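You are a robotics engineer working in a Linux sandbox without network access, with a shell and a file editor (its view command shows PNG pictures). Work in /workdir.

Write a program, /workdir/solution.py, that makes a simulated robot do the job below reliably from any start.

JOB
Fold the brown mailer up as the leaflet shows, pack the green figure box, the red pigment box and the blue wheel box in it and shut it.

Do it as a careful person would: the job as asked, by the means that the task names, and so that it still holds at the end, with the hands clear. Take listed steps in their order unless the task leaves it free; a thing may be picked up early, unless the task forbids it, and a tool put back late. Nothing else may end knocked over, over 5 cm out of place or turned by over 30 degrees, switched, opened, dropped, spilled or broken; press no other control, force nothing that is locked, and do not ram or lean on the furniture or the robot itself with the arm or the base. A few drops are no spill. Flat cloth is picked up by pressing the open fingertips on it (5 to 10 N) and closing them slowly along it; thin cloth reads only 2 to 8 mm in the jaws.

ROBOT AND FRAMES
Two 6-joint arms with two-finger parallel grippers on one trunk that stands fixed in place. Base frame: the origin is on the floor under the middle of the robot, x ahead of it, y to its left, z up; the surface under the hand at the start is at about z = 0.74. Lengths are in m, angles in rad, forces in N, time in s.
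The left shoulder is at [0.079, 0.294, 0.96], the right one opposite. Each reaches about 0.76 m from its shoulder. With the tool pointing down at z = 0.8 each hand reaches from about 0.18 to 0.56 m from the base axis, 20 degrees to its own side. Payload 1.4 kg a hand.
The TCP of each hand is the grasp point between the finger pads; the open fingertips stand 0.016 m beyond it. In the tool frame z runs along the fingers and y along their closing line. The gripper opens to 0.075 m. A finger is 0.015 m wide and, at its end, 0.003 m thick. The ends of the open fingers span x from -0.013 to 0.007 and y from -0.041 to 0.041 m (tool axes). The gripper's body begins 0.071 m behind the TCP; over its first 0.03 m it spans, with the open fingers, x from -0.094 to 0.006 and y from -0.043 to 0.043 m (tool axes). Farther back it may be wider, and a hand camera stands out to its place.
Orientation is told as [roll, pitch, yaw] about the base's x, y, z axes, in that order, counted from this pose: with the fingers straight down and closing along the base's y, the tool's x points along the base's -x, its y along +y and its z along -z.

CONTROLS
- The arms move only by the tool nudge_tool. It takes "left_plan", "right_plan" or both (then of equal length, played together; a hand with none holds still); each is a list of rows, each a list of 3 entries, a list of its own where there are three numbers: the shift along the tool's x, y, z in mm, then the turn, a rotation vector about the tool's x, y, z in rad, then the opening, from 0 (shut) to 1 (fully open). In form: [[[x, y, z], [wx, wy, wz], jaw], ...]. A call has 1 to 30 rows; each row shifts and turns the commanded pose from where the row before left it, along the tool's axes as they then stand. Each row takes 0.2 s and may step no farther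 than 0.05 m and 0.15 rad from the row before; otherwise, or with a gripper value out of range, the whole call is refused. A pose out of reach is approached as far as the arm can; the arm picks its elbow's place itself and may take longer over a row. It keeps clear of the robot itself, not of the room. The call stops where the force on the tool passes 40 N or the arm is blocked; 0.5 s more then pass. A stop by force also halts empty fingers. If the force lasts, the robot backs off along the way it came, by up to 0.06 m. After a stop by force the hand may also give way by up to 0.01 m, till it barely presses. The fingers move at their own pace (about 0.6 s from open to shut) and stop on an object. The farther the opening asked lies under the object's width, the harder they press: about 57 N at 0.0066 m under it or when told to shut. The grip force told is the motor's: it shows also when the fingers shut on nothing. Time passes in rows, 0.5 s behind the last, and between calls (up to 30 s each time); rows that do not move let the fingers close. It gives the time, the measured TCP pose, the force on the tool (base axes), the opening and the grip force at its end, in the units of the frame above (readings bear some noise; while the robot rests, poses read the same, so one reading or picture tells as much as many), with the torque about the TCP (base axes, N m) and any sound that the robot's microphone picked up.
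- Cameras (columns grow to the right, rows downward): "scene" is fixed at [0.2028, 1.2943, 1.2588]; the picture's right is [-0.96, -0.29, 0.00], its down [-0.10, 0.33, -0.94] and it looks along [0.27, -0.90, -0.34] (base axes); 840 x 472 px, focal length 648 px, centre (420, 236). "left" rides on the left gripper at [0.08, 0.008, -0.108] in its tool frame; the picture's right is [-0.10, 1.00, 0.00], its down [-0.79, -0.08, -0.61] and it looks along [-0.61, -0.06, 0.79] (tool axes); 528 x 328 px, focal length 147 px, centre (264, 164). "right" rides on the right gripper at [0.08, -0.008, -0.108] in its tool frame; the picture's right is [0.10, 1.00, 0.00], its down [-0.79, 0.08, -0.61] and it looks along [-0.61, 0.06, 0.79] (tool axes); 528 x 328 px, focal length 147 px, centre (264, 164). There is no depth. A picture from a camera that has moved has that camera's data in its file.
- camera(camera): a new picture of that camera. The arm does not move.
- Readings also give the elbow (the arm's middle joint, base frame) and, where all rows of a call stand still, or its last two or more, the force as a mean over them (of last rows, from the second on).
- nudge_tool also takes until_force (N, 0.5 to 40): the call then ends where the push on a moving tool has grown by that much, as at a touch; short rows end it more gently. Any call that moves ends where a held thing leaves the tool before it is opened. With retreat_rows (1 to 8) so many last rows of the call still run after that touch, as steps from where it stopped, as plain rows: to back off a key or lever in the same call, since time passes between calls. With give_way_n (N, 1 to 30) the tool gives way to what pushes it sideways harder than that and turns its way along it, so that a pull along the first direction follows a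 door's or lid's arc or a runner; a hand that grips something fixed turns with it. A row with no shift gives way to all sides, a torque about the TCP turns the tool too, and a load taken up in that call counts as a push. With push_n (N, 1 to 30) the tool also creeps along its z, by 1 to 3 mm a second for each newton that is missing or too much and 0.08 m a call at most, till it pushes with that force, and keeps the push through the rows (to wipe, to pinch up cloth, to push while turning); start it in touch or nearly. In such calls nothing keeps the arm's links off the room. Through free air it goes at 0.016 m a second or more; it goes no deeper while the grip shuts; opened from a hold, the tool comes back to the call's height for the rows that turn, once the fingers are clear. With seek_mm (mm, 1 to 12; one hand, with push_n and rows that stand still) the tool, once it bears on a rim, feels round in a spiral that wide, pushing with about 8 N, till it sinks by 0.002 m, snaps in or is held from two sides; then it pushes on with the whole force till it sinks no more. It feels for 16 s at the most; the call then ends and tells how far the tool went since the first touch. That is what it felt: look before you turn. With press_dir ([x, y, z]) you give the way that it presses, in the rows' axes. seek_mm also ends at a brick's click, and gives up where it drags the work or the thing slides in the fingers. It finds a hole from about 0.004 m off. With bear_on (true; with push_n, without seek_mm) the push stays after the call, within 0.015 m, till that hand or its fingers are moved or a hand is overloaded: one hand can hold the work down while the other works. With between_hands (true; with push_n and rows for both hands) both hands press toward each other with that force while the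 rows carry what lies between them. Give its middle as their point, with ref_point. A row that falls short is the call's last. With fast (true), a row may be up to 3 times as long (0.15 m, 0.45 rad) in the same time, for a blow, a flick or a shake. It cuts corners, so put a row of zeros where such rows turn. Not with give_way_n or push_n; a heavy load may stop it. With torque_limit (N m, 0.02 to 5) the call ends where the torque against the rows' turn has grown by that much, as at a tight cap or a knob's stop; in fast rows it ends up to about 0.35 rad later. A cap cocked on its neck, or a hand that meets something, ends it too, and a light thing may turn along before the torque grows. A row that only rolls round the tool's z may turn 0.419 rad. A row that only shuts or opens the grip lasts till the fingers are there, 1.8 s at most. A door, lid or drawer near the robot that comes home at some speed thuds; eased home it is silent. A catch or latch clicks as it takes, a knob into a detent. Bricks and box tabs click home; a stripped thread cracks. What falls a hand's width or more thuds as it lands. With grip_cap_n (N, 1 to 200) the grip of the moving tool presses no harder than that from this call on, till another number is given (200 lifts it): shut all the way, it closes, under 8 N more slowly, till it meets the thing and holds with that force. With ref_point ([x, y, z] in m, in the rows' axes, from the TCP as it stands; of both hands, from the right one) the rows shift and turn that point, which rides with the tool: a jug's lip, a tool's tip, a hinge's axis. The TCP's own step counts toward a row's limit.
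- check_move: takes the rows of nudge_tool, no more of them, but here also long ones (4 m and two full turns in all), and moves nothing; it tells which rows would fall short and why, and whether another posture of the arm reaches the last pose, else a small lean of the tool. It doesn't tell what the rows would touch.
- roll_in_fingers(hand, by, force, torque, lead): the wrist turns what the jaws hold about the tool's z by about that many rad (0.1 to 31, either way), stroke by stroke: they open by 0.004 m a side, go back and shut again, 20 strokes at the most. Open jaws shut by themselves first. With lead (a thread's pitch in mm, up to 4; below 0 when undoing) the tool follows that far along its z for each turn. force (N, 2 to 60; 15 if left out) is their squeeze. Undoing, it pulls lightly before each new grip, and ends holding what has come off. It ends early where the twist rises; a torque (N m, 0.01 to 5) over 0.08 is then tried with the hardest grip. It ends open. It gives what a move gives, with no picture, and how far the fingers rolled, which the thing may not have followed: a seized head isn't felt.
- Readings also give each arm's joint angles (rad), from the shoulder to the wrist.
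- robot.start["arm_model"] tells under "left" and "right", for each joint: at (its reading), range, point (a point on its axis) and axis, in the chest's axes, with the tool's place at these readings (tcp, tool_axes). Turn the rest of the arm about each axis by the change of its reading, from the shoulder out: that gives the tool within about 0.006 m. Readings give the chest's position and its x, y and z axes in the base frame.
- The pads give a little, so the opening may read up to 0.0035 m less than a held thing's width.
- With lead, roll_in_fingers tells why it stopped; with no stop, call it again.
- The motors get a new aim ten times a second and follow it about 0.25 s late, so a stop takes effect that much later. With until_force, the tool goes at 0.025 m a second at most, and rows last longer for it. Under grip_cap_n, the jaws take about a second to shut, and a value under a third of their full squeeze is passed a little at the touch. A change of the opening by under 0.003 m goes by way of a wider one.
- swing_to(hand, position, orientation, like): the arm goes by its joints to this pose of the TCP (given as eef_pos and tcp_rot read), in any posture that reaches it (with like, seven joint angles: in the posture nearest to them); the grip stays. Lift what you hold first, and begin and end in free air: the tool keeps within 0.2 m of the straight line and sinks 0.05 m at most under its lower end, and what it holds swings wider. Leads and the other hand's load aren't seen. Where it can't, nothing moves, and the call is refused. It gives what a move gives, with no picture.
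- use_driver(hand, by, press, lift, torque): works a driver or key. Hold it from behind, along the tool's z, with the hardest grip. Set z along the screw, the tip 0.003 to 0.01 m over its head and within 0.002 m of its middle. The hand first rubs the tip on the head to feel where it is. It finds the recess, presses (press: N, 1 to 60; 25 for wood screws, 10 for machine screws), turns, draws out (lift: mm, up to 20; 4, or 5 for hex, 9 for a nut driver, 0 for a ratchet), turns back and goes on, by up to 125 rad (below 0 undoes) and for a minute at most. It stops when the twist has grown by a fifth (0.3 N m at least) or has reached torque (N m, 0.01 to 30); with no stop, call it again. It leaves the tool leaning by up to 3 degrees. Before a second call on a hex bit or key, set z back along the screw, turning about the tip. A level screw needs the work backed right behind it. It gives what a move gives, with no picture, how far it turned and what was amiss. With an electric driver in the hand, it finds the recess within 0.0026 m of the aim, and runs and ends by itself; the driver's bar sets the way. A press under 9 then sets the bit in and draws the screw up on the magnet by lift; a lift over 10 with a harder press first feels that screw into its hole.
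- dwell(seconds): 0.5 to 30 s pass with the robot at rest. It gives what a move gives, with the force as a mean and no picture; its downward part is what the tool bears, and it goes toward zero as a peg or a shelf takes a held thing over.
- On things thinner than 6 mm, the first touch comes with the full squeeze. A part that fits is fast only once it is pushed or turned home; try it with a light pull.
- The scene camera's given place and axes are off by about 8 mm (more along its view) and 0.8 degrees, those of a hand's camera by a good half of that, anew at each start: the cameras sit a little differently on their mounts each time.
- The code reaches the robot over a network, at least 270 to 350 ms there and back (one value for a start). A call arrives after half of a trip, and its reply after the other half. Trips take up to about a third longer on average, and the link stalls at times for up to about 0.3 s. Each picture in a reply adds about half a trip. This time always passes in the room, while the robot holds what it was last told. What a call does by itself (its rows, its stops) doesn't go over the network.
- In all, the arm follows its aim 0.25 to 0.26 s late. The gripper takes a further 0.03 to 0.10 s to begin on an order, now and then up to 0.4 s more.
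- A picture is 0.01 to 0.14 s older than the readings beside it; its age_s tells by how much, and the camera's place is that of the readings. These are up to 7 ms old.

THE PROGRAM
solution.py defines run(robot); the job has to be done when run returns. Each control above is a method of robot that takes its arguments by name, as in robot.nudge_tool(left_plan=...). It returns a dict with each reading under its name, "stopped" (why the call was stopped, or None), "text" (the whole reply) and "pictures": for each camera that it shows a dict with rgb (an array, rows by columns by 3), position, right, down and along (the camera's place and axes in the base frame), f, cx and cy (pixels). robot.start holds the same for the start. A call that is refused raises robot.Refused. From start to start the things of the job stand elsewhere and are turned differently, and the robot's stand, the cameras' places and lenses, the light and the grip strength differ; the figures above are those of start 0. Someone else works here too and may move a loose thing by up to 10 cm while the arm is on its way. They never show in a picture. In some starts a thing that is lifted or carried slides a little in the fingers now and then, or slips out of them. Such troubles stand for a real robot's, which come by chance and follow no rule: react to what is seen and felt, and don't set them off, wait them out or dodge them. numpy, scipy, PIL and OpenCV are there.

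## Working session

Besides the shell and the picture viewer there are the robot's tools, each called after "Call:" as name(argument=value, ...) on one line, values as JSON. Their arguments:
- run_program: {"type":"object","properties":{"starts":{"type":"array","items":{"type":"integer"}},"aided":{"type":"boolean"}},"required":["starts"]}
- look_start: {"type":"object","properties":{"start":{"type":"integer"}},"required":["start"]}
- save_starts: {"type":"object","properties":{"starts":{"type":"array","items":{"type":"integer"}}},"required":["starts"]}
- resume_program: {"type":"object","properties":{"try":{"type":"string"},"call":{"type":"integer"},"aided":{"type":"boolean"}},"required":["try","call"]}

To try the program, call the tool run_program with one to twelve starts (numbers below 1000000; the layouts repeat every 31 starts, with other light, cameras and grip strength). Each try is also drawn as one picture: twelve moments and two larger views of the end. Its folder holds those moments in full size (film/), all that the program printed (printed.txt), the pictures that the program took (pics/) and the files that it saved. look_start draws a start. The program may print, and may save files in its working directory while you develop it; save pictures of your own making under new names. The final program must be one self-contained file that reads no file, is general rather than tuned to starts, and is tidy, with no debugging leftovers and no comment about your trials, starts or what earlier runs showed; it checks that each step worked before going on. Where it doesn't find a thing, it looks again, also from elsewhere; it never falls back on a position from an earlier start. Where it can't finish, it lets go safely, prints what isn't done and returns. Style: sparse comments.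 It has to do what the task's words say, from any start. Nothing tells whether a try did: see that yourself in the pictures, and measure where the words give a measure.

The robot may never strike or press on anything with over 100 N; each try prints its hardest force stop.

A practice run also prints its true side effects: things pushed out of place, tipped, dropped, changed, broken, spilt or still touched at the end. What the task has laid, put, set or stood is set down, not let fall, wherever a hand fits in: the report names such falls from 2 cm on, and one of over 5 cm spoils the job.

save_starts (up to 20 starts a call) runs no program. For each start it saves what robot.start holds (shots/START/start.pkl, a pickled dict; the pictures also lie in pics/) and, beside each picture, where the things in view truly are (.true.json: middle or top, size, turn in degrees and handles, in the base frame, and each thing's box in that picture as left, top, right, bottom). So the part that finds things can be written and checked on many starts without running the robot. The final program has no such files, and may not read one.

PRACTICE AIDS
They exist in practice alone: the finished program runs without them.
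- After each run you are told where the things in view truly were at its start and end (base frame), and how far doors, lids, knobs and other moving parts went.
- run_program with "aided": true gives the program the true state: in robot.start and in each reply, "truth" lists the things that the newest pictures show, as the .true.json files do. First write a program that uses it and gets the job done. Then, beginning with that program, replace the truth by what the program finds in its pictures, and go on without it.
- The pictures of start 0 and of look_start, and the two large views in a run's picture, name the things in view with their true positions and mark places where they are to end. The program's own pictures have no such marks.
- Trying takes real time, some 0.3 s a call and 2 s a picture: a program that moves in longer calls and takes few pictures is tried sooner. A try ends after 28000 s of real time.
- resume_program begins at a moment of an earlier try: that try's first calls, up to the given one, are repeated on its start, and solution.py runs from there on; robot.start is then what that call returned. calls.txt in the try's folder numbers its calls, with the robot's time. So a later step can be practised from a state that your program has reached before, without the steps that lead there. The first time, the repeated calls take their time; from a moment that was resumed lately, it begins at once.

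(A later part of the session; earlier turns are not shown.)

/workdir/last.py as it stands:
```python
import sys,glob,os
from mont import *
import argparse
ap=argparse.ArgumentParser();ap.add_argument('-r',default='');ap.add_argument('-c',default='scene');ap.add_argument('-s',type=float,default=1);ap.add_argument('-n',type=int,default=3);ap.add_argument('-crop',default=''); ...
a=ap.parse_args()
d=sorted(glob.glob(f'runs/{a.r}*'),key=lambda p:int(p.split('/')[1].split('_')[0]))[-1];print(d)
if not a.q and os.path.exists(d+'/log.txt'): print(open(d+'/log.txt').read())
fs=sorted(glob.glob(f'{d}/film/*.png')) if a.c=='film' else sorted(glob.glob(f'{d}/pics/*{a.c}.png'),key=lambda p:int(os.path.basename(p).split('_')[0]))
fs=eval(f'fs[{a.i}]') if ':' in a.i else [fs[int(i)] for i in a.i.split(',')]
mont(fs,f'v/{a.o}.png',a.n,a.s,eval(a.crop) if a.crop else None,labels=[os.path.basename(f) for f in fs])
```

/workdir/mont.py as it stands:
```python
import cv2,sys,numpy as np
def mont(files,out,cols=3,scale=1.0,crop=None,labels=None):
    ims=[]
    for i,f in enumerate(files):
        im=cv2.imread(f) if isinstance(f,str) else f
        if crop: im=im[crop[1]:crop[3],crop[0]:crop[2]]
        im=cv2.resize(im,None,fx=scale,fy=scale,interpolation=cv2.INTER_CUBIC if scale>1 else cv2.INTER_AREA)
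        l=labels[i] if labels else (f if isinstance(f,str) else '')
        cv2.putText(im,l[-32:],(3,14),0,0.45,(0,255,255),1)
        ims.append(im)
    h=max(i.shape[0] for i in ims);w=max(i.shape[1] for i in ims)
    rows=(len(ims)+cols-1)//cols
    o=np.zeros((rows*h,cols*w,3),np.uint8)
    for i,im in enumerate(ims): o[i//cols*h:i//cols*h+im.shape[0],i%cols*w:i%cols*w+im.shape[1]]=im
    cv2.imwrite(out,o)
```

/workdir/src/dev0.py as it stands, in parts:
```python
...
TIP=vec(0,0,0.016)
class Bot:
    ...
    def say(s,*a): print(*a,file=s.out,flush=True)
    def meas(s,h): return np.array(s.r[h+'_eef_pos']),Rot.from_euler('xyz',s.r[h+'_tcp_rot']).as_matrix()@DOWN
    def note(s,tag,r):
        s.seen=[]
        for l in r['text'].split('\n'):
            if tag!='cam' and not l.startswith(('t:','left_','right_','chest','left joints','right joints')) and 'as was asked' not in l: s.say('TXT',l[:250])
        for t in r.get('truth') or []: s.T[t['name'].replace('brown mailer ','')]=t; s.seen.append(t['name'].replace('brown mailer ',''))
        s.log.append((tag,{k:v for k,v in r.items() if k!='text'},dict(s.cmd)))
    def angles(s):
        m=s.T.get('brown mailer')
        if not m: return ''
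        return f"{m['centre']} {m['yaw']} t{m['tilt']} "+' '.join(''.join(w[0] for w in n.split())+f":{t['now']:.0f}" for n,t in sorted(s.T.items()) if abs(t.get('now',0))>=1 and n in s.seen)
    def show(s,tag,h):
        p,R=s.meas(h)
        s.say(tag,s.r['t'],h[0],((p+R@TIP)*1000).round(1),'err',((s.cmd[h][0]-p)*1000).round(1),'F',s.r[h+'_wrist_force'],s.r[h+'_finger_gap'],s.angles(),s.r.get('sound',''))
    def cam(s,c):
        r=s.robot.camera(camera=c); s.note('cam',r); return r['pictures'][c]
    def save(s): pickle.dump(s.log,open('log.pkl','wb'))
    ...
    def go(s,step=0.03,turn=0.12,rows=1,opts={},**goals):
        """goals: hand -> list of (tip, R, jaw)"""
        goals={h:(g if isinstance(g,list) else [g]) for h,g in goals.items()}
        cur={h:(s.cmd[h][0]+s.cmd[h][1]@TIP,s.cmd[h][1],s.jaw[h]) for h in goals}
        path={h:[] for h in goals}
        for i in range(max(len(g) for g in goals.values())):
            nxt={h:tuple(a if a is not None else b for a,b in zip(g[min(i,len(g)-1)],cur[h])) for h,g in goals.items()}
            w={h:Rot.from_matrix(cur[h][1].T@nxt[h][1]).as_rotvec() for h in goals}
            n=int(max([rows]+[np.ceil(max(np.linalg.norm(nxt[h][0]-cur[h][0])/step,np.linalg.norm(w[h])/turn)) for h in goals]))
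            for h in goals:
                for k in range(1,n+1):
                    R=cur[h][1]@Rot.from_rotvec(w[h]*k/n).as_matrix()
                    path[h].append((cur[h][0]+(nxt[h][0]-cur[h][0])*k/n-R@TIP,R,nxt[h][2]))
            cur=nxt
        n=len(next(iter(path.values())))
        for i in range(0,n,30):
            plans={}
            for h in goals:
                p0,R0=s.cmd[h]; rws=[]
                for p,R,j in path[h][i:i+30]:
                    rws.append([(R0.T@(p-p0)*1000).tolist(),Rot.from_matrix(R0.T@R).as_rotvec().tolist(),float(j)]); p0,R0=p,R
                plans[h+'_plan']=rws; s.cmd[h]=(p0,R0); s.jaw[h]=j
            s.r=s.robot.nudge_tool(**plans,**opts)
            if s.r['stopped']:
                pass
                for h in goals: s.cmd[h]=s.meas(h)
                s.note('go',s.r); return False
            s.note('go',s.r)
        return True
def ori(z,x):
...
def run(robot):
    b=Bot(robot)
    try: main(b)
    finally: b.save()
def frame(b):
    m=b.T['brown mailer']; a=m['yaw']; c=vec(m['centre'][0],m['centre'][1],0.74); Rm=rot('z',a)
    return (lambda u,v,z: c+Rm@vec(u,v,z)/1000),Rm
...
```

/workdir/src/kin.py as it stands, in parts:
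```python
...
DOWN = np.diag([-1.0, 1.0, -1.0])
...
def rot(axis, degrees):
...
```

```bash
cd /workdir; python3 last.py -c left -i 2: -s 2 -n 4 -crop 170,70,330,200
```

```text
runs/007_start13
touch 10.2 r [362.9  28.3 744.9] err [0. 0. 0.] F [-0.9, 0.1, 0.8] 0.0 [0.357, 0.067, 0.741] -85.0 t0  
press 11.2 r [363.4  29.4 743.2] err [ -2.8  -2.  -18.3] F [-1.2, -1.0, 5.5] 0.0 [0.357, 0.067, 0.741] -85.0 t0  
--- 12 90 0
touch 16.0 l [331.1 330.5 739.8] err [0. 0. 0.] F [-0.9, -1.0, -0.1] 0.0 [0.357, 0.067, 0.741] -85.0 t0  
slide 19.2 l [333.8 319.2 739.4] err [  2.8 -19.8  -1.8] F [-0.9, 5.4, 5.2] 0.0 [0.357, 0.066, 0.742] -85.0 t0  
lift 21.1 l [330.3 300.1 744.3] err [ 6.2 -1.7  5.5] F [1.1, 0.1, -1.2] 0.0 [0.361, 0.048, 0.741] -84.0 t0  
lift 23.1 l [330.4 299.2 758.7] err [ 6.1 -0.8  6.1] F [-0.4, -0.4, -0.3] 0.0 [0.361, 0.048, 0.741] -84.0 t0  
off 25.1 l [328.9 340.6 763. ] err [4.  0.7 1.8] F [-0.6, -0.3, 0.6] 0.0 [0.361, 0.048, 0.741] -84.0 t0  
--- 35 90 0
touch 29.6 l [329.6 311.6 740.5] err [0. 0. 0.] F [0.0, 0.3, 0.4] 0.0 [0.361, 0.048, 0.741] -84.0 t0  
slide 32.2 l [336.2 299.2 740.1] err [  0.7 -19.5  -2.2] F [0.6, 13.0, 12.7] 0.0 [0.361, 0.046, 0.741] -84.0 t0  
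lift 34.1 l [333.1 284.7 743.9] err [ 3.6 -5.3  6.2] F [-0.3, 2.0, -0.6] 0.0 [0.362, 0.034, 0.742] -83.0 t0  
lift 36.1 l [331.  278.9 758.6] err [5.6 0.2 6.7] F [0.3, -0.1, -1.4] 0.0 [0.362, 0.034, 0.741] -83.0 t0  
off 38.1 l [329.8 317.7 766.3] err [ 2.6  3.9 -0.9] F [-1.4, -0.5, 0.2] 0.0 [0.362, 0.034, 0.741] -83.0 t0  
--- 60 90 0
touch 42.4 l [324.5 294.6 741.8] err [0. 0. 0.] F [0.0, 0.1, -0.7] 0.0 [0.362, 0.034, 0.741] -83.0 t0  
slide 45.1 l [328.8 264.4 741.4] err [ 4.8 -0.2 -1.5] F [-0.1, 0.9, 2.2] 0.0 [0.366, 0.013, 0.742] -82.0 t0  
lift 47.0 l [329.8 262.4 747.6] err [3.8 1.9 4.2] F [0.5, 0.4, -0.3] 0.0 [0.367, 0.012, 0.741] -82.0 t0  
lift 49.0 l [330.8 262.3 762.7] err [2.9 2.  4.1] F [0.4, -0.1, -0.7] 0.0 [0.367, 0.012, 0.741] -82.0 t0  
off 51.0 l [328.5 303.6 768.4] err [ 0.1  3.4 -1.7] F [-0.8, -0.8, 0.5] 0.0 [0.367, 0.012, 0.741] -82.0 t0  
--- 55 90 0.5
touch 55.1 l [329.9 262.4 757.5] err [0. 0. 0.] F [0.1, -0.7, 0.3] 0.0379 [0.367, 0.012, 0.741] -82.0 t0  
slide 57.9 l [331.5 232.1 765.4] err [ 4.6 -0.8  5.3] F [0.5, 0.3, -0.9] 0.0379 [0.372, -0.006, 0.742] -81.0 t0 low:2 
lift 59.8 l [332.1 231.7 776.6] err [ 4.  -0.4  6.1] F [-0.2, 1.0, -0.8] 0.0379 [0.372, -0.007, 0.742] -81.0 t0  
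lift 61.9 l [331.7 231.3 791.3] err [ 4.4 -0.   6.4] F [0.4, 0.5, -1.2] 0.0379 [0.372, -0.007, 0.742] -81.0 t0  
off 63.9 l [328.4 270.5 799.7] err [ 1.9  3.3 -1.8] F [-0.7, -1.0, 0.7] 0.0379 [0.372, -0.007, 0.742] -81.0 t0  
--- 35 90 0.5
touch 68.2 l [331.7 238.3 751.9] err [0. 0. 0.] F [0.6, 0.9, 1.0] 0.0379 [0.372, -0.007, 0.742] -81.0 t0  
slide 70.8 l [331.1 210.  754. ] err [ 6.8 -2.7  6.4] F [0.3, 2.2, -0.8] 0.0381 [0.376, -0.022, 0.741] -80.0 t0  
lift 72.7 l [333.  208.1 766. ] err [ 5.  -0.9  6.5] F [0.8, 0.2, -1.0] 0.0379 [0.377, -0.023, 0.741] -80.0 t0  
lift 74.8 l [332.  206.8 780.4] err [6.  0.4 7.1] F [0.3, 0.2, -0.5] 0.0379 [0.377, -0.023, 0.741] -80.0 t0  
off 76.7 l [324.3 246.9 783.8] err [6.9 2.8 3.7] F [-0.2, 0.3, -0.6] 0.0379 [0.377, -0.023, 0.741] -80.0 t0  
--- 0 0 0
touch 82.8 l [331.3 236.5 739.9] err [0. 0. 0.] F [1.2, 0.2, 1.7] 0.0 [0.377, -0.023, 0.741] -80.0 t0  
slide 85.4 l [332.4 211.7 740.2] err [ 4.3 -5.5 -2.2] F [-0.3, 1.7, 0.4] 0.0 [0.382, -0.043, 0.741] -79.0 t0  
lift 87.3 l [330.8 209.2 743.5] err [ 5.6 -3.1  6.5] F [0.2, 0.5, -0.6] 0.0 [0.382, -0.045, 0.742] -79.0 t0 low:1 
lift 89.4 l [332.5 206.1 760.2] err [ 4.  -0.2  4.7] F [0.4, 0.8, -0.7] 0.0 [0.382, -0.045, 0.742] -79.0 t0  
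off 91.3 l [324.6 245.8 762.7] err [4.4 2.3 2.2] F [-0.7, 0.2, -0.5] 0.0 [0.382, -0.045, 0.742] -79.0 t0  
--- 5 90 1
touch 97.3 l [340.  177.5 742.7] err [0. 0. 0.] F [-0.4, 0.0, -0.2] 0.075 [0.382, -0.045, 0.742] -79.0 t0  
TXT left hand out of reach, approached as far as the arm can: row 8 (row 8: the arm would meet the other arm; short by 0.004 m and 0.0 rad)
slide 99.7 l [341.8 155.1 744. ] err [ 3.  -8.8 -0. ] F [0.2, 0.8, 0.2] 0.075 [0.384, -0.055, 0.742] -78.0 t0  
lift 101.7 l [341.2 154.9 748. ] err [ 3.5 -8.5  8. ] F [0.7, -0.8, -0.9] 0.075 [0.384, -0.055, 0.742] -78.0 t0  
lift 103.7 l [342.  154.2 763.1] err [ 2.7 -7.8  7.9] F [0.2, 0.6, -0.7] 0.075 [0.384, -0.055, 0.742] -78.0 t0  
off 105.8 l [333.5 194.  766.4] err [ 3.1 -5.4  4.6] F [1.2, -1.2, -0.2] 0.075 [0.384, -0.055, 0.742] -78.0 t0  
```

View /workdir/v/a.png

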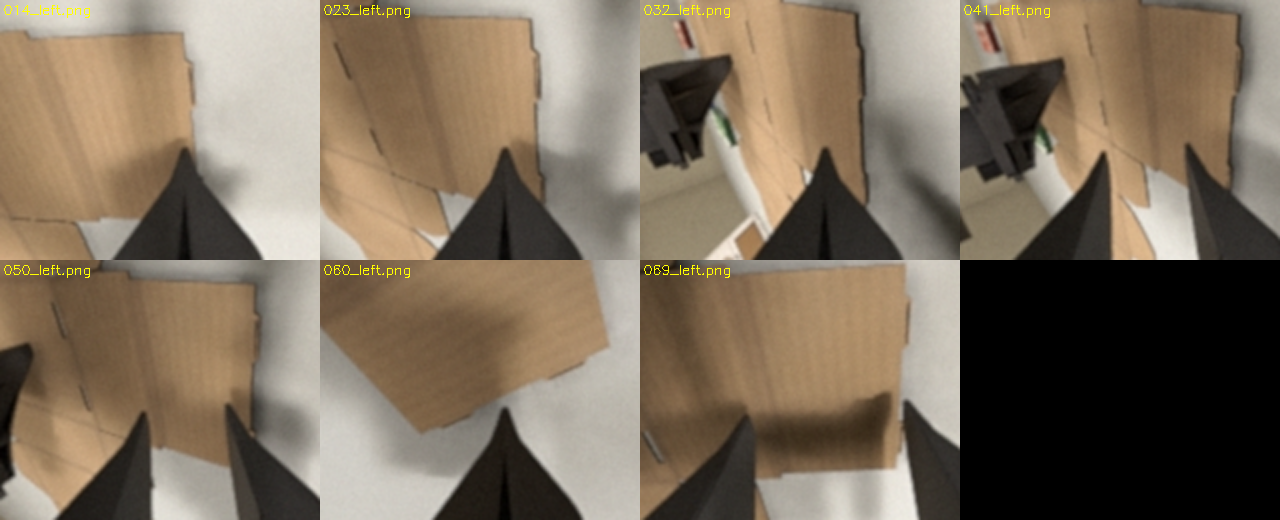

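```bash
cd /workdir; python3 - <<'E'
import pickle
L=pickle.load(open('runs/007_start13/log.pkl','rb'))
for tag,r,c in L[2:22]:
    if 't' in r: print(r['t'],r['right_eef_pos'],r['right_tcp_rot'],r['right_wrist_force'],r['left_tcp_rot'])
print(L[4][1].keys())
E
```

```text
6.4 [0.3598, 0.026, 0.7856] [0.005, -0.002, 0.086] [-0.9, -1.7, 0.9] [0.009, 0.005, 0.091]
10.2 [0.3628, 0.0281, 0.7609] [0.01, -0.005, 0.084] [-0.9, 0.1, 0.8] [0.009, 0.005, 0.091]
11.2 [0.3633, 0.0292, 0.7592] [0.014, -0.01, 0.084] [-1.2, -1.0, 5.5] [0.009, 0.005, 0.091]
12.9 [0.3632, 0.0293, 0.7592] [0.014, -0.008, 0.084] [-1.4, -1.6, 7.7] [-0.188, -0.001, 0.096]
16.0 [0.3625, 0.0283, 0.7607] [0.011, -0.005, 0.084] [-0.2, -0.3, 0.0] [-0.194, 0.005, 0.089]
19.2 [0.3628, 0.0286, 0.7606] [0.012, -0.007, 0.084] [0.5, 0.1, 0.1] [-0.124, 0.002, 0.091]
21.1 [0.3628, 0.0285, 0.7605] [0.012, -0.007, 0.084] [0.0, 0.5, -0.3] [-0.187, 0.014, 0.087]
23.1 [0.3628, 0.0285, 0.7605] [0.012, -0.007, 0.084] [0.3, 0.6, 0.2] [-0.187, 0.016, 0.089]
25.1 [0.3627, 0.0285, 0.7605] [0.012, -0.007, 0.084] [-0.1, -0.3, 0.3] [-0.187, 0.003, 0.093]
26.7 [0.3627, 0.0285, 0.7605] [0.012, -0.007, 0.084] [0.2, 1.4, -0.4] [-0.59, 0.0, 0.11]
29.6 [0.3628, 0.0285, 0.7605] [0.012, -0.007, 0.084] [-0.4, 0.4, 0.8] [-0.593, 0.005, 0.11]
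32.2 [0.3629, 0.028, 0.7605] [0.011, -0.007, 0.084] [0.5, 0.0, 0.9] [-0.541, -0.012, 0.12]
34.1 [0.3627, 0.0268, 0.7603] [0.004, -0.007, 0.084] [0.3, -0.1, 0.5] [-0.567, -0.002, 0.105]
36.1 [0.3627, 0.0268, 0.7603] [0.004, -0.007, 0.084] [0.5, 0.6, 0.8] [-0.588, 0.012, 0.108]
38.1 [0.3627, 0.0269, 0.7603] [0.004, -0.007, 0.084] [1.1, -1.1, 0.5] [-0.602, -0.003, 0.112]
39.8 [0.3627, 0.0269, 0.7603] [0.004, -0.007, 0.084] [-0.2, 0.1, 0.3] [-1.026, -0.002, 0.124]
42.4 [0.3627, 0.0265, 0.7603] [0.002, -0.007, 0.084] [0.5, 0.0, 1.1] [-1.035, 0.017, 0.124]
dict_keys(['stopped', 't', 'left_eef_pos', 'left_tcp_rot', 'left_wrist_force', 'left_moment', 'left_finger_gap', 'left_finger_force', 'left_joint angles', 'left_elbow', 'right_eef_pos', 'right_tcp_rot', 'right_wrist_force', 'right_moment', 'right_finger_gap', 'right_finger_force', 'right_joint angles', 'right_elbow', "right joints allow a turn about the tool's z of", 'chest position', 'chest axes', 'truth', 'pictures'])
```

```bash
cd /workdir; python3 - <<'E'
s=open('src/dev0.py').read()
s=s.replace("f\"{m['centre']} {m['yaw']} t{m['tilt']} \"","f\"M{m['centre'][0]*1000:.0f},{m['centre'][1]*1000:.0f},{m['yaw']:.0f},t{m['tilt']} \"")
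s=s.replace("""((p+R@TIP)*1000).round(1),'err',((s.cmd[h][0]-p)*1000).round(1),'F',s.r[h+'_wrist_force']""","""fm(loc(s,p+R@TIP)),'e',fm(frame(s)[1].T@(s.cmd[h][0]-p)*1000,0),'F',fm(frame(s)[1].T@s.r[h+'_wrist_force'],0)""")
s+='''
def fm(a,n=1): return ','.join(f'{x:.{n}f}' for x in a)
def loc(b,p):
    W,Rm=frame(b); return Rm.T@(p-W(0,0,0))*1000
def tip(b,h):
    p,R=b.meas(h); return p+R@TIP
'''
open('src/dev0.py','w').write(s)
E
cat > exp/e3.py <<'E'
def main(b):
    W,Rm=frame(b)
    RR=Rm@rot('z',90)@DOWN
    b.go(left=(W(-266,0,120),RR,0));b.go(right=(W(40,0,25),RR,0));b.show('above','right')
    for z in (5,0,-5,-10,-20,-30,-10,0,25,-20):
        b.go(right=(W(40,0,z),None,None),step=.006); b.show(f'press {z}','right')
    for tilt,yaw,jaw,fy in ((12,90,0,0),(35,90,0,0),(60,90,0,0),(55,90,0.5,1),(35,90,0.5,1),(0,0,0,0),(5,90,1,1)):
        b.say('---',tilt,yaw,jaw)
        W,Rm=frame(b)
        RL=Rm@rot('y',-tilt)@rot('z',yaw)@DOWN
        if yaw==0: RL=Rm@rot('y',3)@rot('z',160)@DOWN
        o=-RL[:,1]*fy*jaw*0.0375
        b.go(left=(W(-266,0,20)+o,RL,jaw))
        b.go(left=(W(-266,0,-5)+o,RL,jaw),step=.006); b.show('down','left')
        zl=loc(b,tip(b,'left')-o)[2]
        b.go(left=(W(-232,0,zl-1)+o,None,None),step=.004); b.show('slide','left')
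        b.go(left=(W(-232,0,zl+10)+o,None,None),step=.003); b.show('lift','left')
        b.go(left=(W(-232,0,zl+25)+o,None,None),step=.003); b.show('lift','left')
        b.cam('left')
        b.go(left=(W(-275,0,zl+25)+o,None,None),step=.02); b.show('off','right')
E
cat src/kin.py src/dev0.py exp/e3.py > solution.py
```

```text
(no output)
```

Call:
run_program(starts=[13], aided=true)

```text
start 13: the program ran to its end; ended at 107 s after 61 calls; force stops 0; side effects: mailer is still touched; picture: runs/008_start13/film.png
truly, at the start (base frame, m): brown mailer middle [0.357, 0.067, 0.741], turned -85.0 degrees; green figure box middle [0.551, -0.179, 0.748], turned 102.0 degrees; brown mailer inside top [0.361, 0.068, 0.743], turned -85.0 degrees; red pigment box middle [0.419, -0.333, 0.748], turned -78.0 degrees; blue wheel box middle [0.527, -0.309, 0.748], turned 80.0 degrees; brown mailer front wall middle [0.259, 0.059, 0.741], turned to 0.0 degrees (shut 90.0, open 0.0); brown mailer right front ear middle [0.27, -0.068, 0.741], turned to -0.0 degrees (shut 90.0, open 0.0); brown mailer left front ear middle [0.25, 0.187, 0.741], turned to -0.0 degrees (shut 90.0, open 0.0); brown mailer right inner wall middle [0.374, -0.151, 0.741], turned to 0.0 degrees (shut 90.0, open 0.0); brown mailer right outer wall middle [0.368, -0.072, 0.741], turned to 0.0 degrees (shut 90.0, open 0.0); brown mailer left outer wall middle [0.345, 0.207, 0.741], turned to 0.0 degrees (shut 90.0, open 0.0); brown mailer back wall middle [0.454, 0.075, 0.741], turned to -0.0 degrees (shut 90.0, open 0.0); brown mailer right wall top middle [0.371, -0.112, 0.741], turned to 0.0 degrees (shut 90.0, open 0.0); brown mailer left wall top middle [0.342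, 0.247, 0.741], turned to 0.0 degrees (shut 90.0, open 0.0); brown mailer right back ear middle [0.463, -0.052, 0.741], turned to 0.0 degrees (shut 90.0, open 0.0); brown mailer left back ear middle [0.443, 0.202, 0.741], turned to 0.0 degrees (shut 90.0, open 0.0)
truly, at the end (base frame, m): brown mailer middle [0.358, 0.062, 0.741], turned -85.0 degrees; green figure box middle [0.551, -0.179, 0.748], turned 102.0 degrees; brown mailer inside top [0.362, 0.062, 0.743], turned -85.0 degrees; red pigment box middle [0.419, -0.333, 0.748], turned -78.0 degrees; blue wheel box middle [0.527, -0.309, 0.748], turned 80.0 degrees; brown mailer left inner wall middle [0.34, 0.28, 0.742], turned to 0.7 degrees (shut 90.0, open 0.0); brown mailer left wall top middle [0.343, 0.241, 0.742], turned to 0.6 degrees (shut 90.0, open 0.0); brown mailer right outer wall middle [0.369, -0.078, 0.742], turned to 0.0 degrees (shut 90.0, open 0.0); brown mailer back wall middle [0.456, 0.07, 0.741], turned to 0.0 degrees (shut 90.0, open 0.0); brown mailer left outer wall middle [0.347, 0.202, 0.741], turned to -0.0 degrees (shut 90.0, open 0.0); brown mailer front wall middle [0.26, 0.054, 0.742], turned to 0.0 degrees (shut 90.0, open 0.0); brown mailer right back ear middle [0.464, -0.057, 0.741], turned to 0.0 degrees (shut 90.0, open 0.0); brown mailer right front ear middle [0.272, -0.073, 0.742], turned to 0.0 degrees (shut 90.0, open 0.0); brown mailer right wall top middle [0.372, -0.117, 0.742], turned to -0.0 degrees (shut 90.0, open 0.0); brown mailer left back ear middle [0.444, 0.197, 0.742], turned to 0.0 degrees (shut 90.0, open 0.0); brown mailer left front ear middle [0.251, 0.181, 0.742], turned to -0.0 degrees (shut 90.0, open 0.0)
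truly, parts that move: brown mailer front wall turns from 90 (shut) to 0 (open) degrees: 0 at the start, 0 to 0.1 on the way, 0 at the end; brown mailer right front ear turns from 90 (shut) to 0 (open) degrees: -0 at the start, -0 to -0 on the way, 0 at the end; brown mailer left front ear turns from 90 (shut) to 0 (open) degrees: -0 at the start, -0 to -0 on the way, -0 at the end; brown mailer right inner wall turns from 90 (shut) to 0 (open) degrees: 0 at the start, 0 to 0 on the way, -0 at the end; brown mailer right outer wall turns from 90 (shut) to 0 (open) degrees: 0 at the start, 0 to 0.1 on the way, 0 at the end; brown mailer left outer wall turns from 90 (shut) to 0 (open) degrees: 0 at the start, 0 to 7.6 on the way, -0 at the end; brown mailer back wall turns from 90 (shut) to 0 (open) degrees: -0 at the start, -0 to -0 on the way, 0 at the end; brown mailer right wall top turns from 90 (shut) to 0 (open) degrees: 0 at the start, 0 to 0 on the way, -0 at the end
```

```bash
cd /workdir; python3 last.py -c left -i 1: -s 2 -n 4 -crop 170,70,330,200
```

```text
runs/008_start13
above 6.4 r 40.8,-0.3,29.3 e -1,0,-4 F 2,-1,1 0.0 M357,67,-85,t0  
press 5 8.0 r 38.6,1.7,11.7 e 1,-2,-7 F -0,-0,1 0.0 M357,67,-85,t0  
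press 0 9.1 r 38.5,1.6,6.2 e 1,-2,-6 F -1,1,-0 0.0 M357,67,-85,t0  
press -5 10.2 r 38.2,2.2,4.0 e 2,-2,-9 F -0,-1,2 0.0 M357,67,-85,t0  
press -10 11.2 r 38.3,2.3,3.6 e 2,-2,-14 F 0,-1,4 0.0 M357,67,-85,t0  
press -20 12.4 r 37.8,2.1,3.2 e 2,-2,-23 F 2,-1,8 0.0 M357,67,-85,t0  
press -30 13.7 r 37.8,2.2,2.8 e 2,-2,-33 F 2,-0,11 0.0 M357,67,-85,t0  
press -10 15.3 r 38.4,2.6,3.5 e 1,-2,-13 F 1,0,4 0.0 M357,67,-85,t0  
press 0 16.6 r 38.3,2.3,4.4 e 2,-2,-4 F 0,-1,3 0.0 M357,67,-85,t0  
press 25 18.5 r 43.2,-2.7,16.5 e -3,2,9 F 0,-0,-0 0.0 M357,67,-85,t0  
press -20 20.9 r 36.9,4.3,3.3 e 3,-4,-23 F 1,-1,7 0.0 M357,67,-85,t0  
--- 12 90 0
down 24.5 l -266.4,2.5,-0.6 e 0,-2,-4 F -0,0,5 0.0 M357,67,-85,t0  
slide 27.1 l -254.4,3.9,-0.3 e 21,-4,-2 F -6,0,4 0.0 M357,67,-85,t0  
lift 28.8 l -254.5,2.6,3.7 e 21,-3,5 F -5,1,-1 0.0 M357,67,-85,t0  
lift 30.9 l -252.7,2.7,17.9 e 19,-3,6 F -4,-0,-0 0.0 M357,67,-85,t0 liw:4 low:2 lwt:4 
off 32.8 r 36.8,4.2,3.2 e 3,-4,-23 F 1,-0,8 0.0 M357,67,-85,t0  
--- 35 90 0
down 36.4 l -265.6,0.5,0.3 e -0,-1,-5 F 1,-0,3 0.0 M357,67,-85,t0  
slide 39.0 l -254.0,4.5,0.3 e 21,-4,-2 F -9,-1,6 0.0 M357,67,-85,t0  
lift 40.7 l -253.6,3.8,1.0 e 21,-4,9 F -7,0,0 0.0 M357,67,-85,t0  
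lift 42.7 l -236.9,0.5,19.1 e 4,-1,6 F -0,1,0 0.0 M357,66,-85,t0 liw:1 lwt:1 
off 44.7 r 35.9,4.3,3.2 e 3,-4,-23 F 2,-2,7 0.0 M357,66,-85,t0 liw:1 lwt:1 
--- 60 90 0
down 48.3 l -264.6,-1.3,1.2 e -1,1,-6 F 1,-2,2 0.0 M357,66,-85,t0 liw:1 lwt:1 
slide 51.0 l -252.3,2.2,1.3 e 19,-2,-2 F -13,-2,6 0.0 M357,65,-85,t0 liw:1 lwt:1 
lift 52.7 l -252.2,1.6,2.2 e 18,-2,8 F -9,-0,-1 0.0 M358,64,-85,t0  
lift 54.8 l -238.7,-2.1,17.8 e 3,1,8 F -1,1,-0 0.0 M358,63,-85,t0 liw:4 low:8 lwt:4 
off 56.8 r 33.9,3.8,3.3 e 2,-4,-23 F 2,0,8 0.0 M358,63,-85,t0  
--- 55 90 0.5
down 60.2 l -254.2,-0.0,17.5 e -1,0,-7 F -1,-0,4 0.0379 M358,63,-85,t0  
slide 62.8 l -240.1,4.2,17.3 e 18,-4,-1 F -12,-0,5 0.0381 M358,63,-85,t0  
lift 64.5 l -239.7,3.8,17.7 e 18,-4,9 F -7,1,1 0.0382 M358,63,-85,t0  
lift 66.5 l -238.7,4.3,29.8 e 17,-4,12 F -5,1,0 0.0382 M358,63,-85,t0 liw:3 low:2 lwt:3 
off 68.5 r 34.2,3.9,3.2 e 2,-4,-23 F 2,-1,9 0.0 M358,63,-85,t0  
--- 35 90 0.5
down 71.9 l -249.1,3.6,11.6 e -1,-3,-6 F -1,0,3 0.0379 M358,63,-85,t0  
slide 74.5 l -235.6,6.3,11.1 e 18,-6,-1 F -7,0,6 0.0382 M358,63,-85,t0  
lift 76.2 l -235.2,5.7,12.2 e 18,-5,9 F -6,0,-1 0.0384 M358,63,-85,t0  
lift 78.2 l -234.3,5.6,25.7 e 17,-5,10 F -5,0,0 0.0382 M358,63,-85,t0 liw:3 low:3 lwt:3 
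off 80.2 r 34.2,3.9,3.2 e 2,-4,-23 F 2,0,9 0.0 M358,63,-85,t0  
--- 0 0 0
down 85.4 l -264.7,3.1,-0.7 e -1,-3,-4 F -0,0,4 0.0 M358,63,-85,t0  
slide 88.1 l -259.3,3.5,0.3 e 25,-3,-2 F -8,-0,7 0.0 M358,62,-85,t0  
lift 89.7 l -259.0,2.9,4.7 e 24,-3,5 F -6,-1,-0 0.0 M358,62,-85,t0 liw:2 lwt:2 
lift 91.8 l -257.3,2.9,19.7 e 23,-3,5 F -6,1,-0 0.0 M358,62,-85,t0 liw:5 low:2 lwt:6 
off 93.8 r 33.5,4.1,3.2 e 1,-5,-23 F 1,0,9 0.0 M358,62,-85,t0  
--- 5 90 1
down 98.7 l -229.5,4.4,2.6 e 1,-4,-4 F -0,1,4 0.075 M358,62,-85,t0  
slide 101.3 l -214.0,2.7,1.8 e 18,-2,-0 F -6,-0,1 0.075 M358,62,-85,t0 liw:1 lwt:1 
lift 103.0 l -214.1,1.8,5.0 e 18,-2,7 F -4,1,-0 0.075 M358,62,-85,t0 liw:1 low:1 lwt:1 
lift 105.0 l -212.9,1.8,21.0 e 17,-2,6 F -3,1,0 0.075 M358,62,-85,t0 liw:3 low:5 lwt:4 
off 107.0 r 33.5,4.1,3.2 e 1,-5,-23 F 2,-0,9 0.0 M358,62,-85,t0  
```

View /workdir/v/a.png

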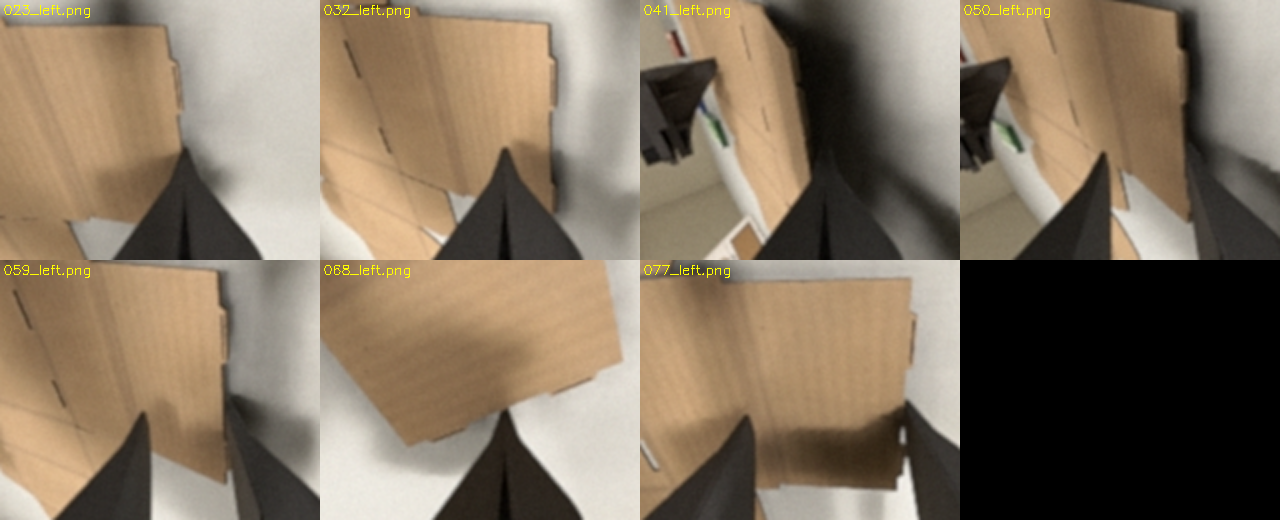

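```bash
cd /workdir; cat > exp/e4.py <<'E'
def cs(a): return np.cos(np.radians(a)),np.sin(np.radians(a))
def main(b):
    W,Rm=frame(b)
    RR=Rm@rot('z',160)@DOWN
    RL=Rm@rot('x',12)@rot('z',0)@DOWN
    b.go(left=(W(-166,-100,120),RL,0));b.go(right=(W(90,30,25),RR,0))
    b.go(right=(W(90,30,-30),None,None),step=.006); b.show(f'press','right')
    U=-60
    b.go(left=(W(U,-146,20),RL,0));b.cam('scene')
    for amax in (45,90,120,150,175):
        b.go(left=(W(U,-146,20),RL,0))
        b.go(left=(W(U,-146,-5),RL,0),step=.006)
        if amax==45 or b.T['front wall']['now']<8:
            b.go(left=(W(U,-112,-1),None,None),step=.004); b.show('slide','left')
            b.go(left=(W(U,-112,25),None,None),step=.003); b.show('lift','left')
        for a in range(30,amax+1,15):
            c,s=cs(a); r=52
            b.go(left=(W(U,-61.5-r*c-3*s,r*s+2),Rm@rot('x',12 if a<50 else 25 if a<120 else 0)@DOWN,None),step=.006)
            if a>=amax-30: b.show(f'arc {a}','left')
        if amax==175: b.go(left=(W(U,-15,-5),None,None),step=.006);b.show('flat','left')
        b.cam('scene')
        for a in range(amax-20,20,-30):
            c,s=cs(a); r=62
            b.go(left=(W(U,-61.5-r*c-5*s,r*s+2),Rm@rot('x',20)@DOWN,None),step=.02); b.show(f'back {a}','left')
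        b.go(left=(W(U,-150,30),None,None)); b.show('off','left')
        b.go(left=(None,None,None),rows=25); b.show('wait','left')
E
cat src/kin.py src/dev0.py exp/e4.py > solution.py
```

```text
(no output)
```

Call:
run_program(starts=[13], aided=true)

```text
start 13: the program ran to its end; ended at 159 s after 89 calls; force stops 0; side effects: mailer is still touched; picture: runs/009_start13/film.png
truly, at the start (base frame, m): brown mailer middle [0.357, 0.067, 0.741], turned -85.0 degrees; green figure box middle [0.551, -0.179, 0.748], turned 102.0 degrees; brown mailer inside top [0.361, 0.068, 0.743], turned -85.0 degrees; red pigment box middle [0.419, -0.333, 0.748], turned -78.0 degrees; blue wheel box middle [0.527, -0.309, 0.748], turned 80.0 degrees; brown mailer front wall middle [0.259, 0.059, 0.741], turned to 0.0 degrees (shut 90.0, open 0.0); brown mailer right front ear middle [0.27, -0.068, 0.741], turned to -0.0 degrees (shut 90.0, open 0.0); brown mailer left front ear middle [0.25, 0.187, 0.741], turned to -0.0 degrees (shut 90.0, open 0.0); brown mailer right inner wall middle [0.374, -0.151, 0.741], turned to 0.0 degrees (shut 90.0, open 0.0); brown mailer right outer wall middle [0.368, -0.072, 0.741], turned to 0.0 degrees (shut 90.0, open 0.0); brown mailer left outer wall middle [0.345, 0.207, 0.741], turned to 0.0 degrees (shut 90.0, open 0.0); brown mailer back wall middle [0.454, 0.075, 0.741], turned to -0.0 degrees (shut 90.0, open 0.0); brown mailer right wall top middle [0.371, -0.112, 0.741], turned to 0.0 degrees (shut 90.0, open 0.0); brown mailer left wall top middle [0.342, 0.247, 0.741], turned to 0.0 degrees (shut 90.0, open 0.0); brown mailer right back ear middle [0.463, -0.052, 0.741], turned to 0.0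 degrees (shut 90.0, open 0.0); brown mailer left back ear middle [0.443, 0.202, 0.741], turned to 0.0 degrees (shut 90.0, open 0.0)
truly, at the end (base frame, m): brown mailer middle [0.357, 0.067, 0.741], turned -85.0 degrees; green figure box middle [0.551, -0.179, 0.748], turned 102.0 degrees; brown mailer inside top [0.361, 0.068, 0.743], turned -85.0 degrees; red pigment box middle [0.419, -0.333, 0.748], turned -78.0 degrees; blue wheel box middle [0.527, -0.309, 0.748], turned 80.0 degrees; brown mailer right outer wall middle [0.368, -0.072, 0.742], turned to 0.0 degrees (shut 90.0, open 0.0); brown mailer right back ear middle [0.464, -0.052, 0.742], turned to 0.0 degrees (shut 90.0, open 0.0); brown mailer right wall top middle [0.371, -0.112, 0.742], turned to -0.0 degrees (shut 90.0, open 0.0); brown mailer back wall middle [0.455, 0.075, 0.741], turned to 0.0 degrees (shut 90.0, open 0.0); brown mailer right inner wall middle [0.375, -0.151, 0.742], turned to -0.0 degrees (shut 90.0, open 0.0); brown mailer right front ear middle [0.271, -0.068, 0.741], turned to 0.0 degrees (shut 90.0, open 0.0); brown mailer left front ear middle [0.25, 0.187, 0.742], turned to -0.0 degrees (shut 90.0, open 0.0); brown mailer front wall middle [0.259, 0.059, 0.742], turned to -0.0 degrees (shut 90.0, open 0.0); brown mailer right lid wing middle [0.56, -0.036, 0.741], turned to 0.0 degrees (shut 90.0, open 0.0); brown mailer lid middle [0.551, 0.083, 0.742], turned to -0.0 degrees (shut 90.0, open 0.0); brown mailer left outer wall middle [0.346, 0.207, 0.742], turned to -0.0 degrees (shut 90.0, open 0.0)
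truly, parts that move: brown mailer front wall turns from 90 (shut) to 0 (open) degrees: 0 at the start, 0 to 0 on the way, -0 at the end; brown mailer right front ear turns from 90 (shut) to 0 (open) degrees: -0 at the start, -0 to -0 on the way, 0 at the end; brown mailer left front ear turns from 90 (shut) to 0 (open) degrees: -0 at the start, -0 to -0 on the way, -0 at the end; brown mailer right inner wall turns from 90 (shut) to 0 (open) degrees: 0 at the start, 0 to 0 on the way, -0 at the end; brown mailer right outer wall turns from 90 (shut) to 0 (open) degrees: 0 at the start, 0 to 0 on the way, 0 at the end; brown mailer left outer wall turns from 90 (shut) to 0 (open) degrees: 0 at the start, 0 to 0 on the way, -0 at the end; brown mailer back wall turns from 90 (shut) to 0 (open) degrees: -0 at the start, -0 to -0 on the way, 0 at the end; brown mailer right wall top turns from 90 (shut) to 0 (open) degrees: 0 at the start, 0 to 0 on the way, -0 at the end
```

```bash
cd /workdir; python3 last.py -c scene -i 1: -s 1 -n 3 -crop 250,100,700,450
```

```text
runs/009_start13
press 9.4 r 88.7,33.0,4.2 e 1,-3,-34 F 1,-2,13 0.0 M357,67,-85,t0  
TXT left hand out of reach, approached as far as the arm can: row 5 (row 5: the arm would meet the robot's body; short by 0.016 m and 0.0 rad)
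TXT left hand out of reach, approached as far as the arm can: row 1 (row 1: the arm would meet the robot's body; short by 0.005 m and 0.0 rad)
slide 16.6 l -89.3,-101.1,51.5 e 29,-11,-52 F -0,-0,-0 0.0 M357,67,-85,t0  
lift 19.3 l -90.8,-101.1,73.3 e 31,-11,-48 F -0,0,-1 0.0 M357,67,-85,t0  
arc 30 20.4 l -90.2,-96.5,76.5 e 30,-12,-48 F -0,-0,-1 0.0 M357,67,-85,t0  
arc 45 21.8 l -91.4,-89.0,86.3 e 31,-11,-47 F 1,-1,0 0.0 M357,67,-85,t0  
back 25 23.6 l -89.7,-107.0,78.7 e 30,-13,-51 F 1,1,-0 0.0 M357,67,-85,t0  
off 24.8 l -86.7,-136.2,79.8 e 27,-14,-50 F 2,0,-1 0.0 M357,67,-85,t0  
wait 30.7 l -86.9,-136.3,79.7 e 27,-14,-50 F 0,0,-1 0.0 M357,67,-85,t0  
slide 36.7 l -90.0,-98.9,50.8 e 30,-13,-52 F -0,-1,0 0.0 M357,67,-85,t0  
lift 39.3 l -91.4,-99.8,72.6 e 31,-12,-48 F -1,-0,-0 0.0 M357,67,-85,t0  
arc 60 43.3 l -89.9,-76.5,96.1 e 30,-14,-49 F 2,1,0 0.0 M357,67,-85,t0  
arc 75 44.8 l -90.4,-66.8,100.3 e 30,-11,-48 F -1,-2,-1 0.0 M357,67,-85,t0  
arc 90 46.2 l -90.8,-51.7,105.3 e 31,-13,-51 F -1,-1,0 0.0 M357,67,-85,t0  
back 70 48.0 l -91.7,-73.5,108.1 e 31,-14,-48 F -0,0,-0 0.0 M357,67,-85,t0  
back 40 49.4 l -88.2,-99.0,93.1 e 28,-13,-51 F 1,1,0 0.0 M357,67,-85,t0  
off 50.6 l -88.8,-136.8,80.5 e 29,-13,-51 F 0,1,-1 0.0 M357,67,-85,t0  
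wait 56.5 l -89.0,-136.9,80.4 e 29,-13,-50 F 0,0,-1 0.0 M357,67,-85,t0  
slide 62.3 l -89.9,-98.2,50.6 e 30,-14,-52 F -1,-1,-0 0.0 M357,67,-85,t0  
lift 65.0 l -91.9,-99.5,72.5 e 32,-12,-47 F -0,0,-1 0.0 M357,67,-85,t0  
arc 90 71.9 l -91.4,-53.1,104.0 e 31,-11,-50 F -1,-0,-1 0.0 M357,67,-85,t0  
arc 105 73.3 l -92.8,-39.5,102.2 e 33,-11,-50 F -2,-0,0 0.0 M357,67,-85,t0  
TXT left hand out of reach, approached as far as the arm can: row 4 (row 4: the arm would meet the other arm; short by 0.005 m and 0.105 rad)
arc 120 75.0 l -88.7,-29.3,99.8 e 29,-6,-53 F 0,-0,0 0.0 M357,67,-85,t0  
back 100 77.0 l -88.8,-48.4,109.7 e 29,-5,-46 F -0,0,-0 0.0 M357,67,-85,t0  
back 70 78.3 l -86.4,-78.9,102.8 e 26,-6,-42 F -0,-0,0 0.0 M357,67,-85,t0  
back 40 79.6 l -86.2,-102.2,83.8 e 26,-8,-41 F -1,0,1 0.0 M357,67,-85,t0  
TXT left hand out of reach, approached as far as the arm can: row 2 (row 2: the arm would meet the robot's body; short by 0.008 m and 0.0 rad)
off 80.9 l -86.6,-130.1,69.7 e 27,-18,-39 F 1,0,1 0.0 M357,67,-85,t0  
wait 86.8 l -86.8,-130.2,69.5 e 27,-18,-39 F 0,0,0 0.0 M357,67,-85,t0  
TXT left hand out of reach, approached as far as the arm can: row 2 (row 2: the arm would meet the robot's body; short by 0.005 m and 0.0 rad)
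slide 92.0 l -89.2,-90.8,66.0 e 29,-19,-66 F 0,-1,-1 0.0 M357,67,-85,t0  
lift 94.6 l -92.9,-94.1,88.0 e 33,-16,-62 F -1,0,-1 0.0 M357,67,-85,t0  
arc 120 104.6 l -89.3,-26.6,123.6 e 29,-9,-76 F 0,0,0 0.0 M357,67,-85,t0  
arc 135 106.1 l -91.1,-15.6,116.8 e 31,-9,-78 F -0,0,0 0.0 M357,67,-85,t0  
TXT left hand out of reach, approached as far as the arm can: row 3 (row 3: the arm would meet the other arm; short by 0.004 m and 0.0 rad)
TXT the left forearm leant on something, up to 4 N
arc 150 107.6 l -87.0,-1.5,118.6 e 27,-14,-90 F -1,-1,1 0.0 M357,67,-85,t0  
TXT the left forearm leant on something, up to 4 N
back 130 109.6 l -87.9,-15.7,128.9 e 28,-8,-78 F 1,1,-1 0.0 M357,67,-85,t0  
back 100 110.8 l -86.8,-45.2,136.7 e 27,-8,-73 F 0,1,0 0.0 M357,67,-85,t0  
back 70 112.1 l -86.7,-76.8,129.3 e 27,-8,-68 F 0,1,0 0.0 M357,67,-85,t0  
back 40 113.3 l -87.4,-100.4,109.9 e 28,-10,-67 F 1,0,0 0.0 M357,67,-85,t0  
off 114.6 l -87.3,-136.5,93.1 e 27,-11,-62 F 1,1,0 0.0 M357,67,-85,t0  
wait 120.5 l -87.4,-136.6,93.0 e 28,-11,-62 F 0,-1,1 0.0 M357,67,-85,t0  
slide 126.3 l -90.7,-95.0,66.8 e 31,-15,-67 F -1,-1,1 0.0 M357,67,-85,t0  
lift 128.9 l -93.5,-97.4,88.5 e 33,-12,-63 F 0,1,-1 0.0 M357,67,-85,t0  
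TXT the left forearm leant on something, up to 4 N
arc 150 142.1 l -86.8,0.0,117.7 e 27,-15,-89 F -1,-0,-0 0.0 M357,67,-85,t0  
TXT left hand out of reach, approached as far as the arm can: row 1 (row 1: the arm would meet the other arm; short by 0.004 m and 0.0 rad)
TXT the left forearm leant on something, up to 4 N
arc 165 143.2 l -86.8,0.0,117.7 e 27,-9,-102 F -2,-1,1 0.0 M357,67,-85,t0  
TXT left hand out of reach, approached as far as the arm can: row 1 (row 1: the arm would meet the other arm; short by 0.005 m and 0.0 rad)
flat 144.2 l -86.8,0.1,117.7 e 27,-12,-122 F -0,-1,0 0.0 M357,67,-85,t0  
back 155 146.2 l -88.4,-2.8,140.5 e 28,-3,-111 F 1,0,1 0.0 M357,67,-85,t0  
back 125 147.4 l -86.9,-27.5,161.2 e 27,-0,-107 F 0,1,-1 0.0 M357,67,-85,t0  
back 95 148.7 l -87.1,-59.7,168.3 e 27,1,-104 F 1,1,1 0.0 M357,67,-85,t0  
back 65 150.0 l -86.6,-89.3,158.6 e 27,-1,-99 F 0,1,0 0.0 M357,67,-85,t0  
back 35 151.2 l -88.1,-108.5,136.6 e 28,-5,-98 F 0,1,1 0.0 M357,67,-85,t0  
off 152.5 l -84.8,-143.0,123.8 e 25,-5,-93 F 1,-0,0 0.0 M357,67,-85,t0  
wait 158.4 l -85.1,-143.1,123.6 e 25,-5,-93 F -0,-0,0 0.0 M357,67,-85,t0  
```

View /workdir/v/a.png

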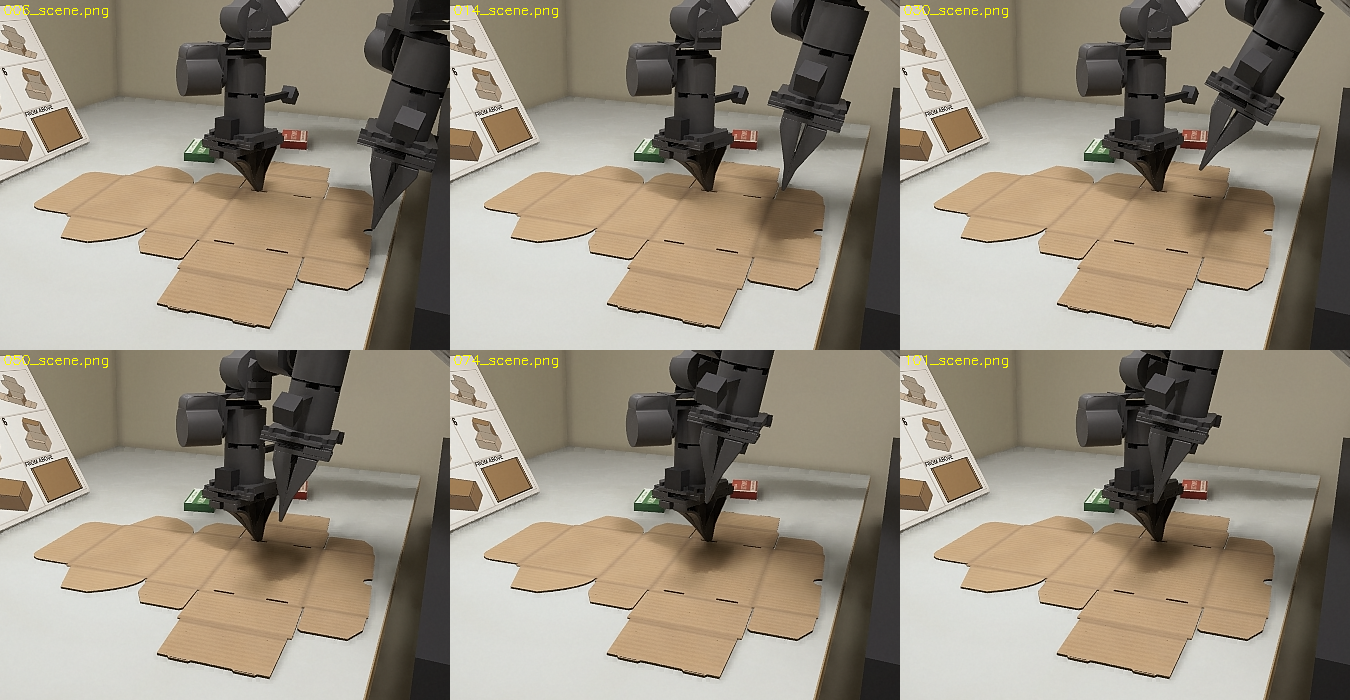

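```bash
cd /workdir; python3 - <<'E'
s=open('src/dev0.py').read()
s=s.replace("            s.note('go',s.r)\n        return True","            s.note('go',s.r)\n            if 'out of reach' in s.r['text']: raise SystemExit\n        return True")
s=s.replace("    finally: b.save()","    except SystemExit: pass\n    finally: b.save()")
open('src/dev0.py','w').write(s)
s=open('exp/e4.py').read()
s=s.replace("RR=Rm@rot('z',160)@DOWN","RR=Rm@rot('y',25)@rot('z',160)@DOWN;D=rot('y',-15)@DOWN").replace("rot('z',0)@DOWN","D").replace("else 0)@DOWN","else 0)@D").replace("rot('x',20)@DOWN","rot('x',20)@D")
s=s.replace("    U=-60\n","""    U=-60
    t0=time.time();r=b.robot.check_move(left_plan=[[[-100,0,0],[0,0,0],0],[[-100,0,0],[0,0,0],0],[[100,0,0],[0,0,0],0],[[0,-200,0],[0,0,0],0]]);b.say(r,time.time()-t0)
""").replace("; b.show(f'back {a}','left')","; a>amax-60 and b.show(f'back {a}','left')").replace("a>=amax-30","a>=amax-14")
open('exp/e4.py','w').write(s)
E
cat src/kin.py src/dev0.py exp/e4.py > solution.py
```

```text
(no output)
```

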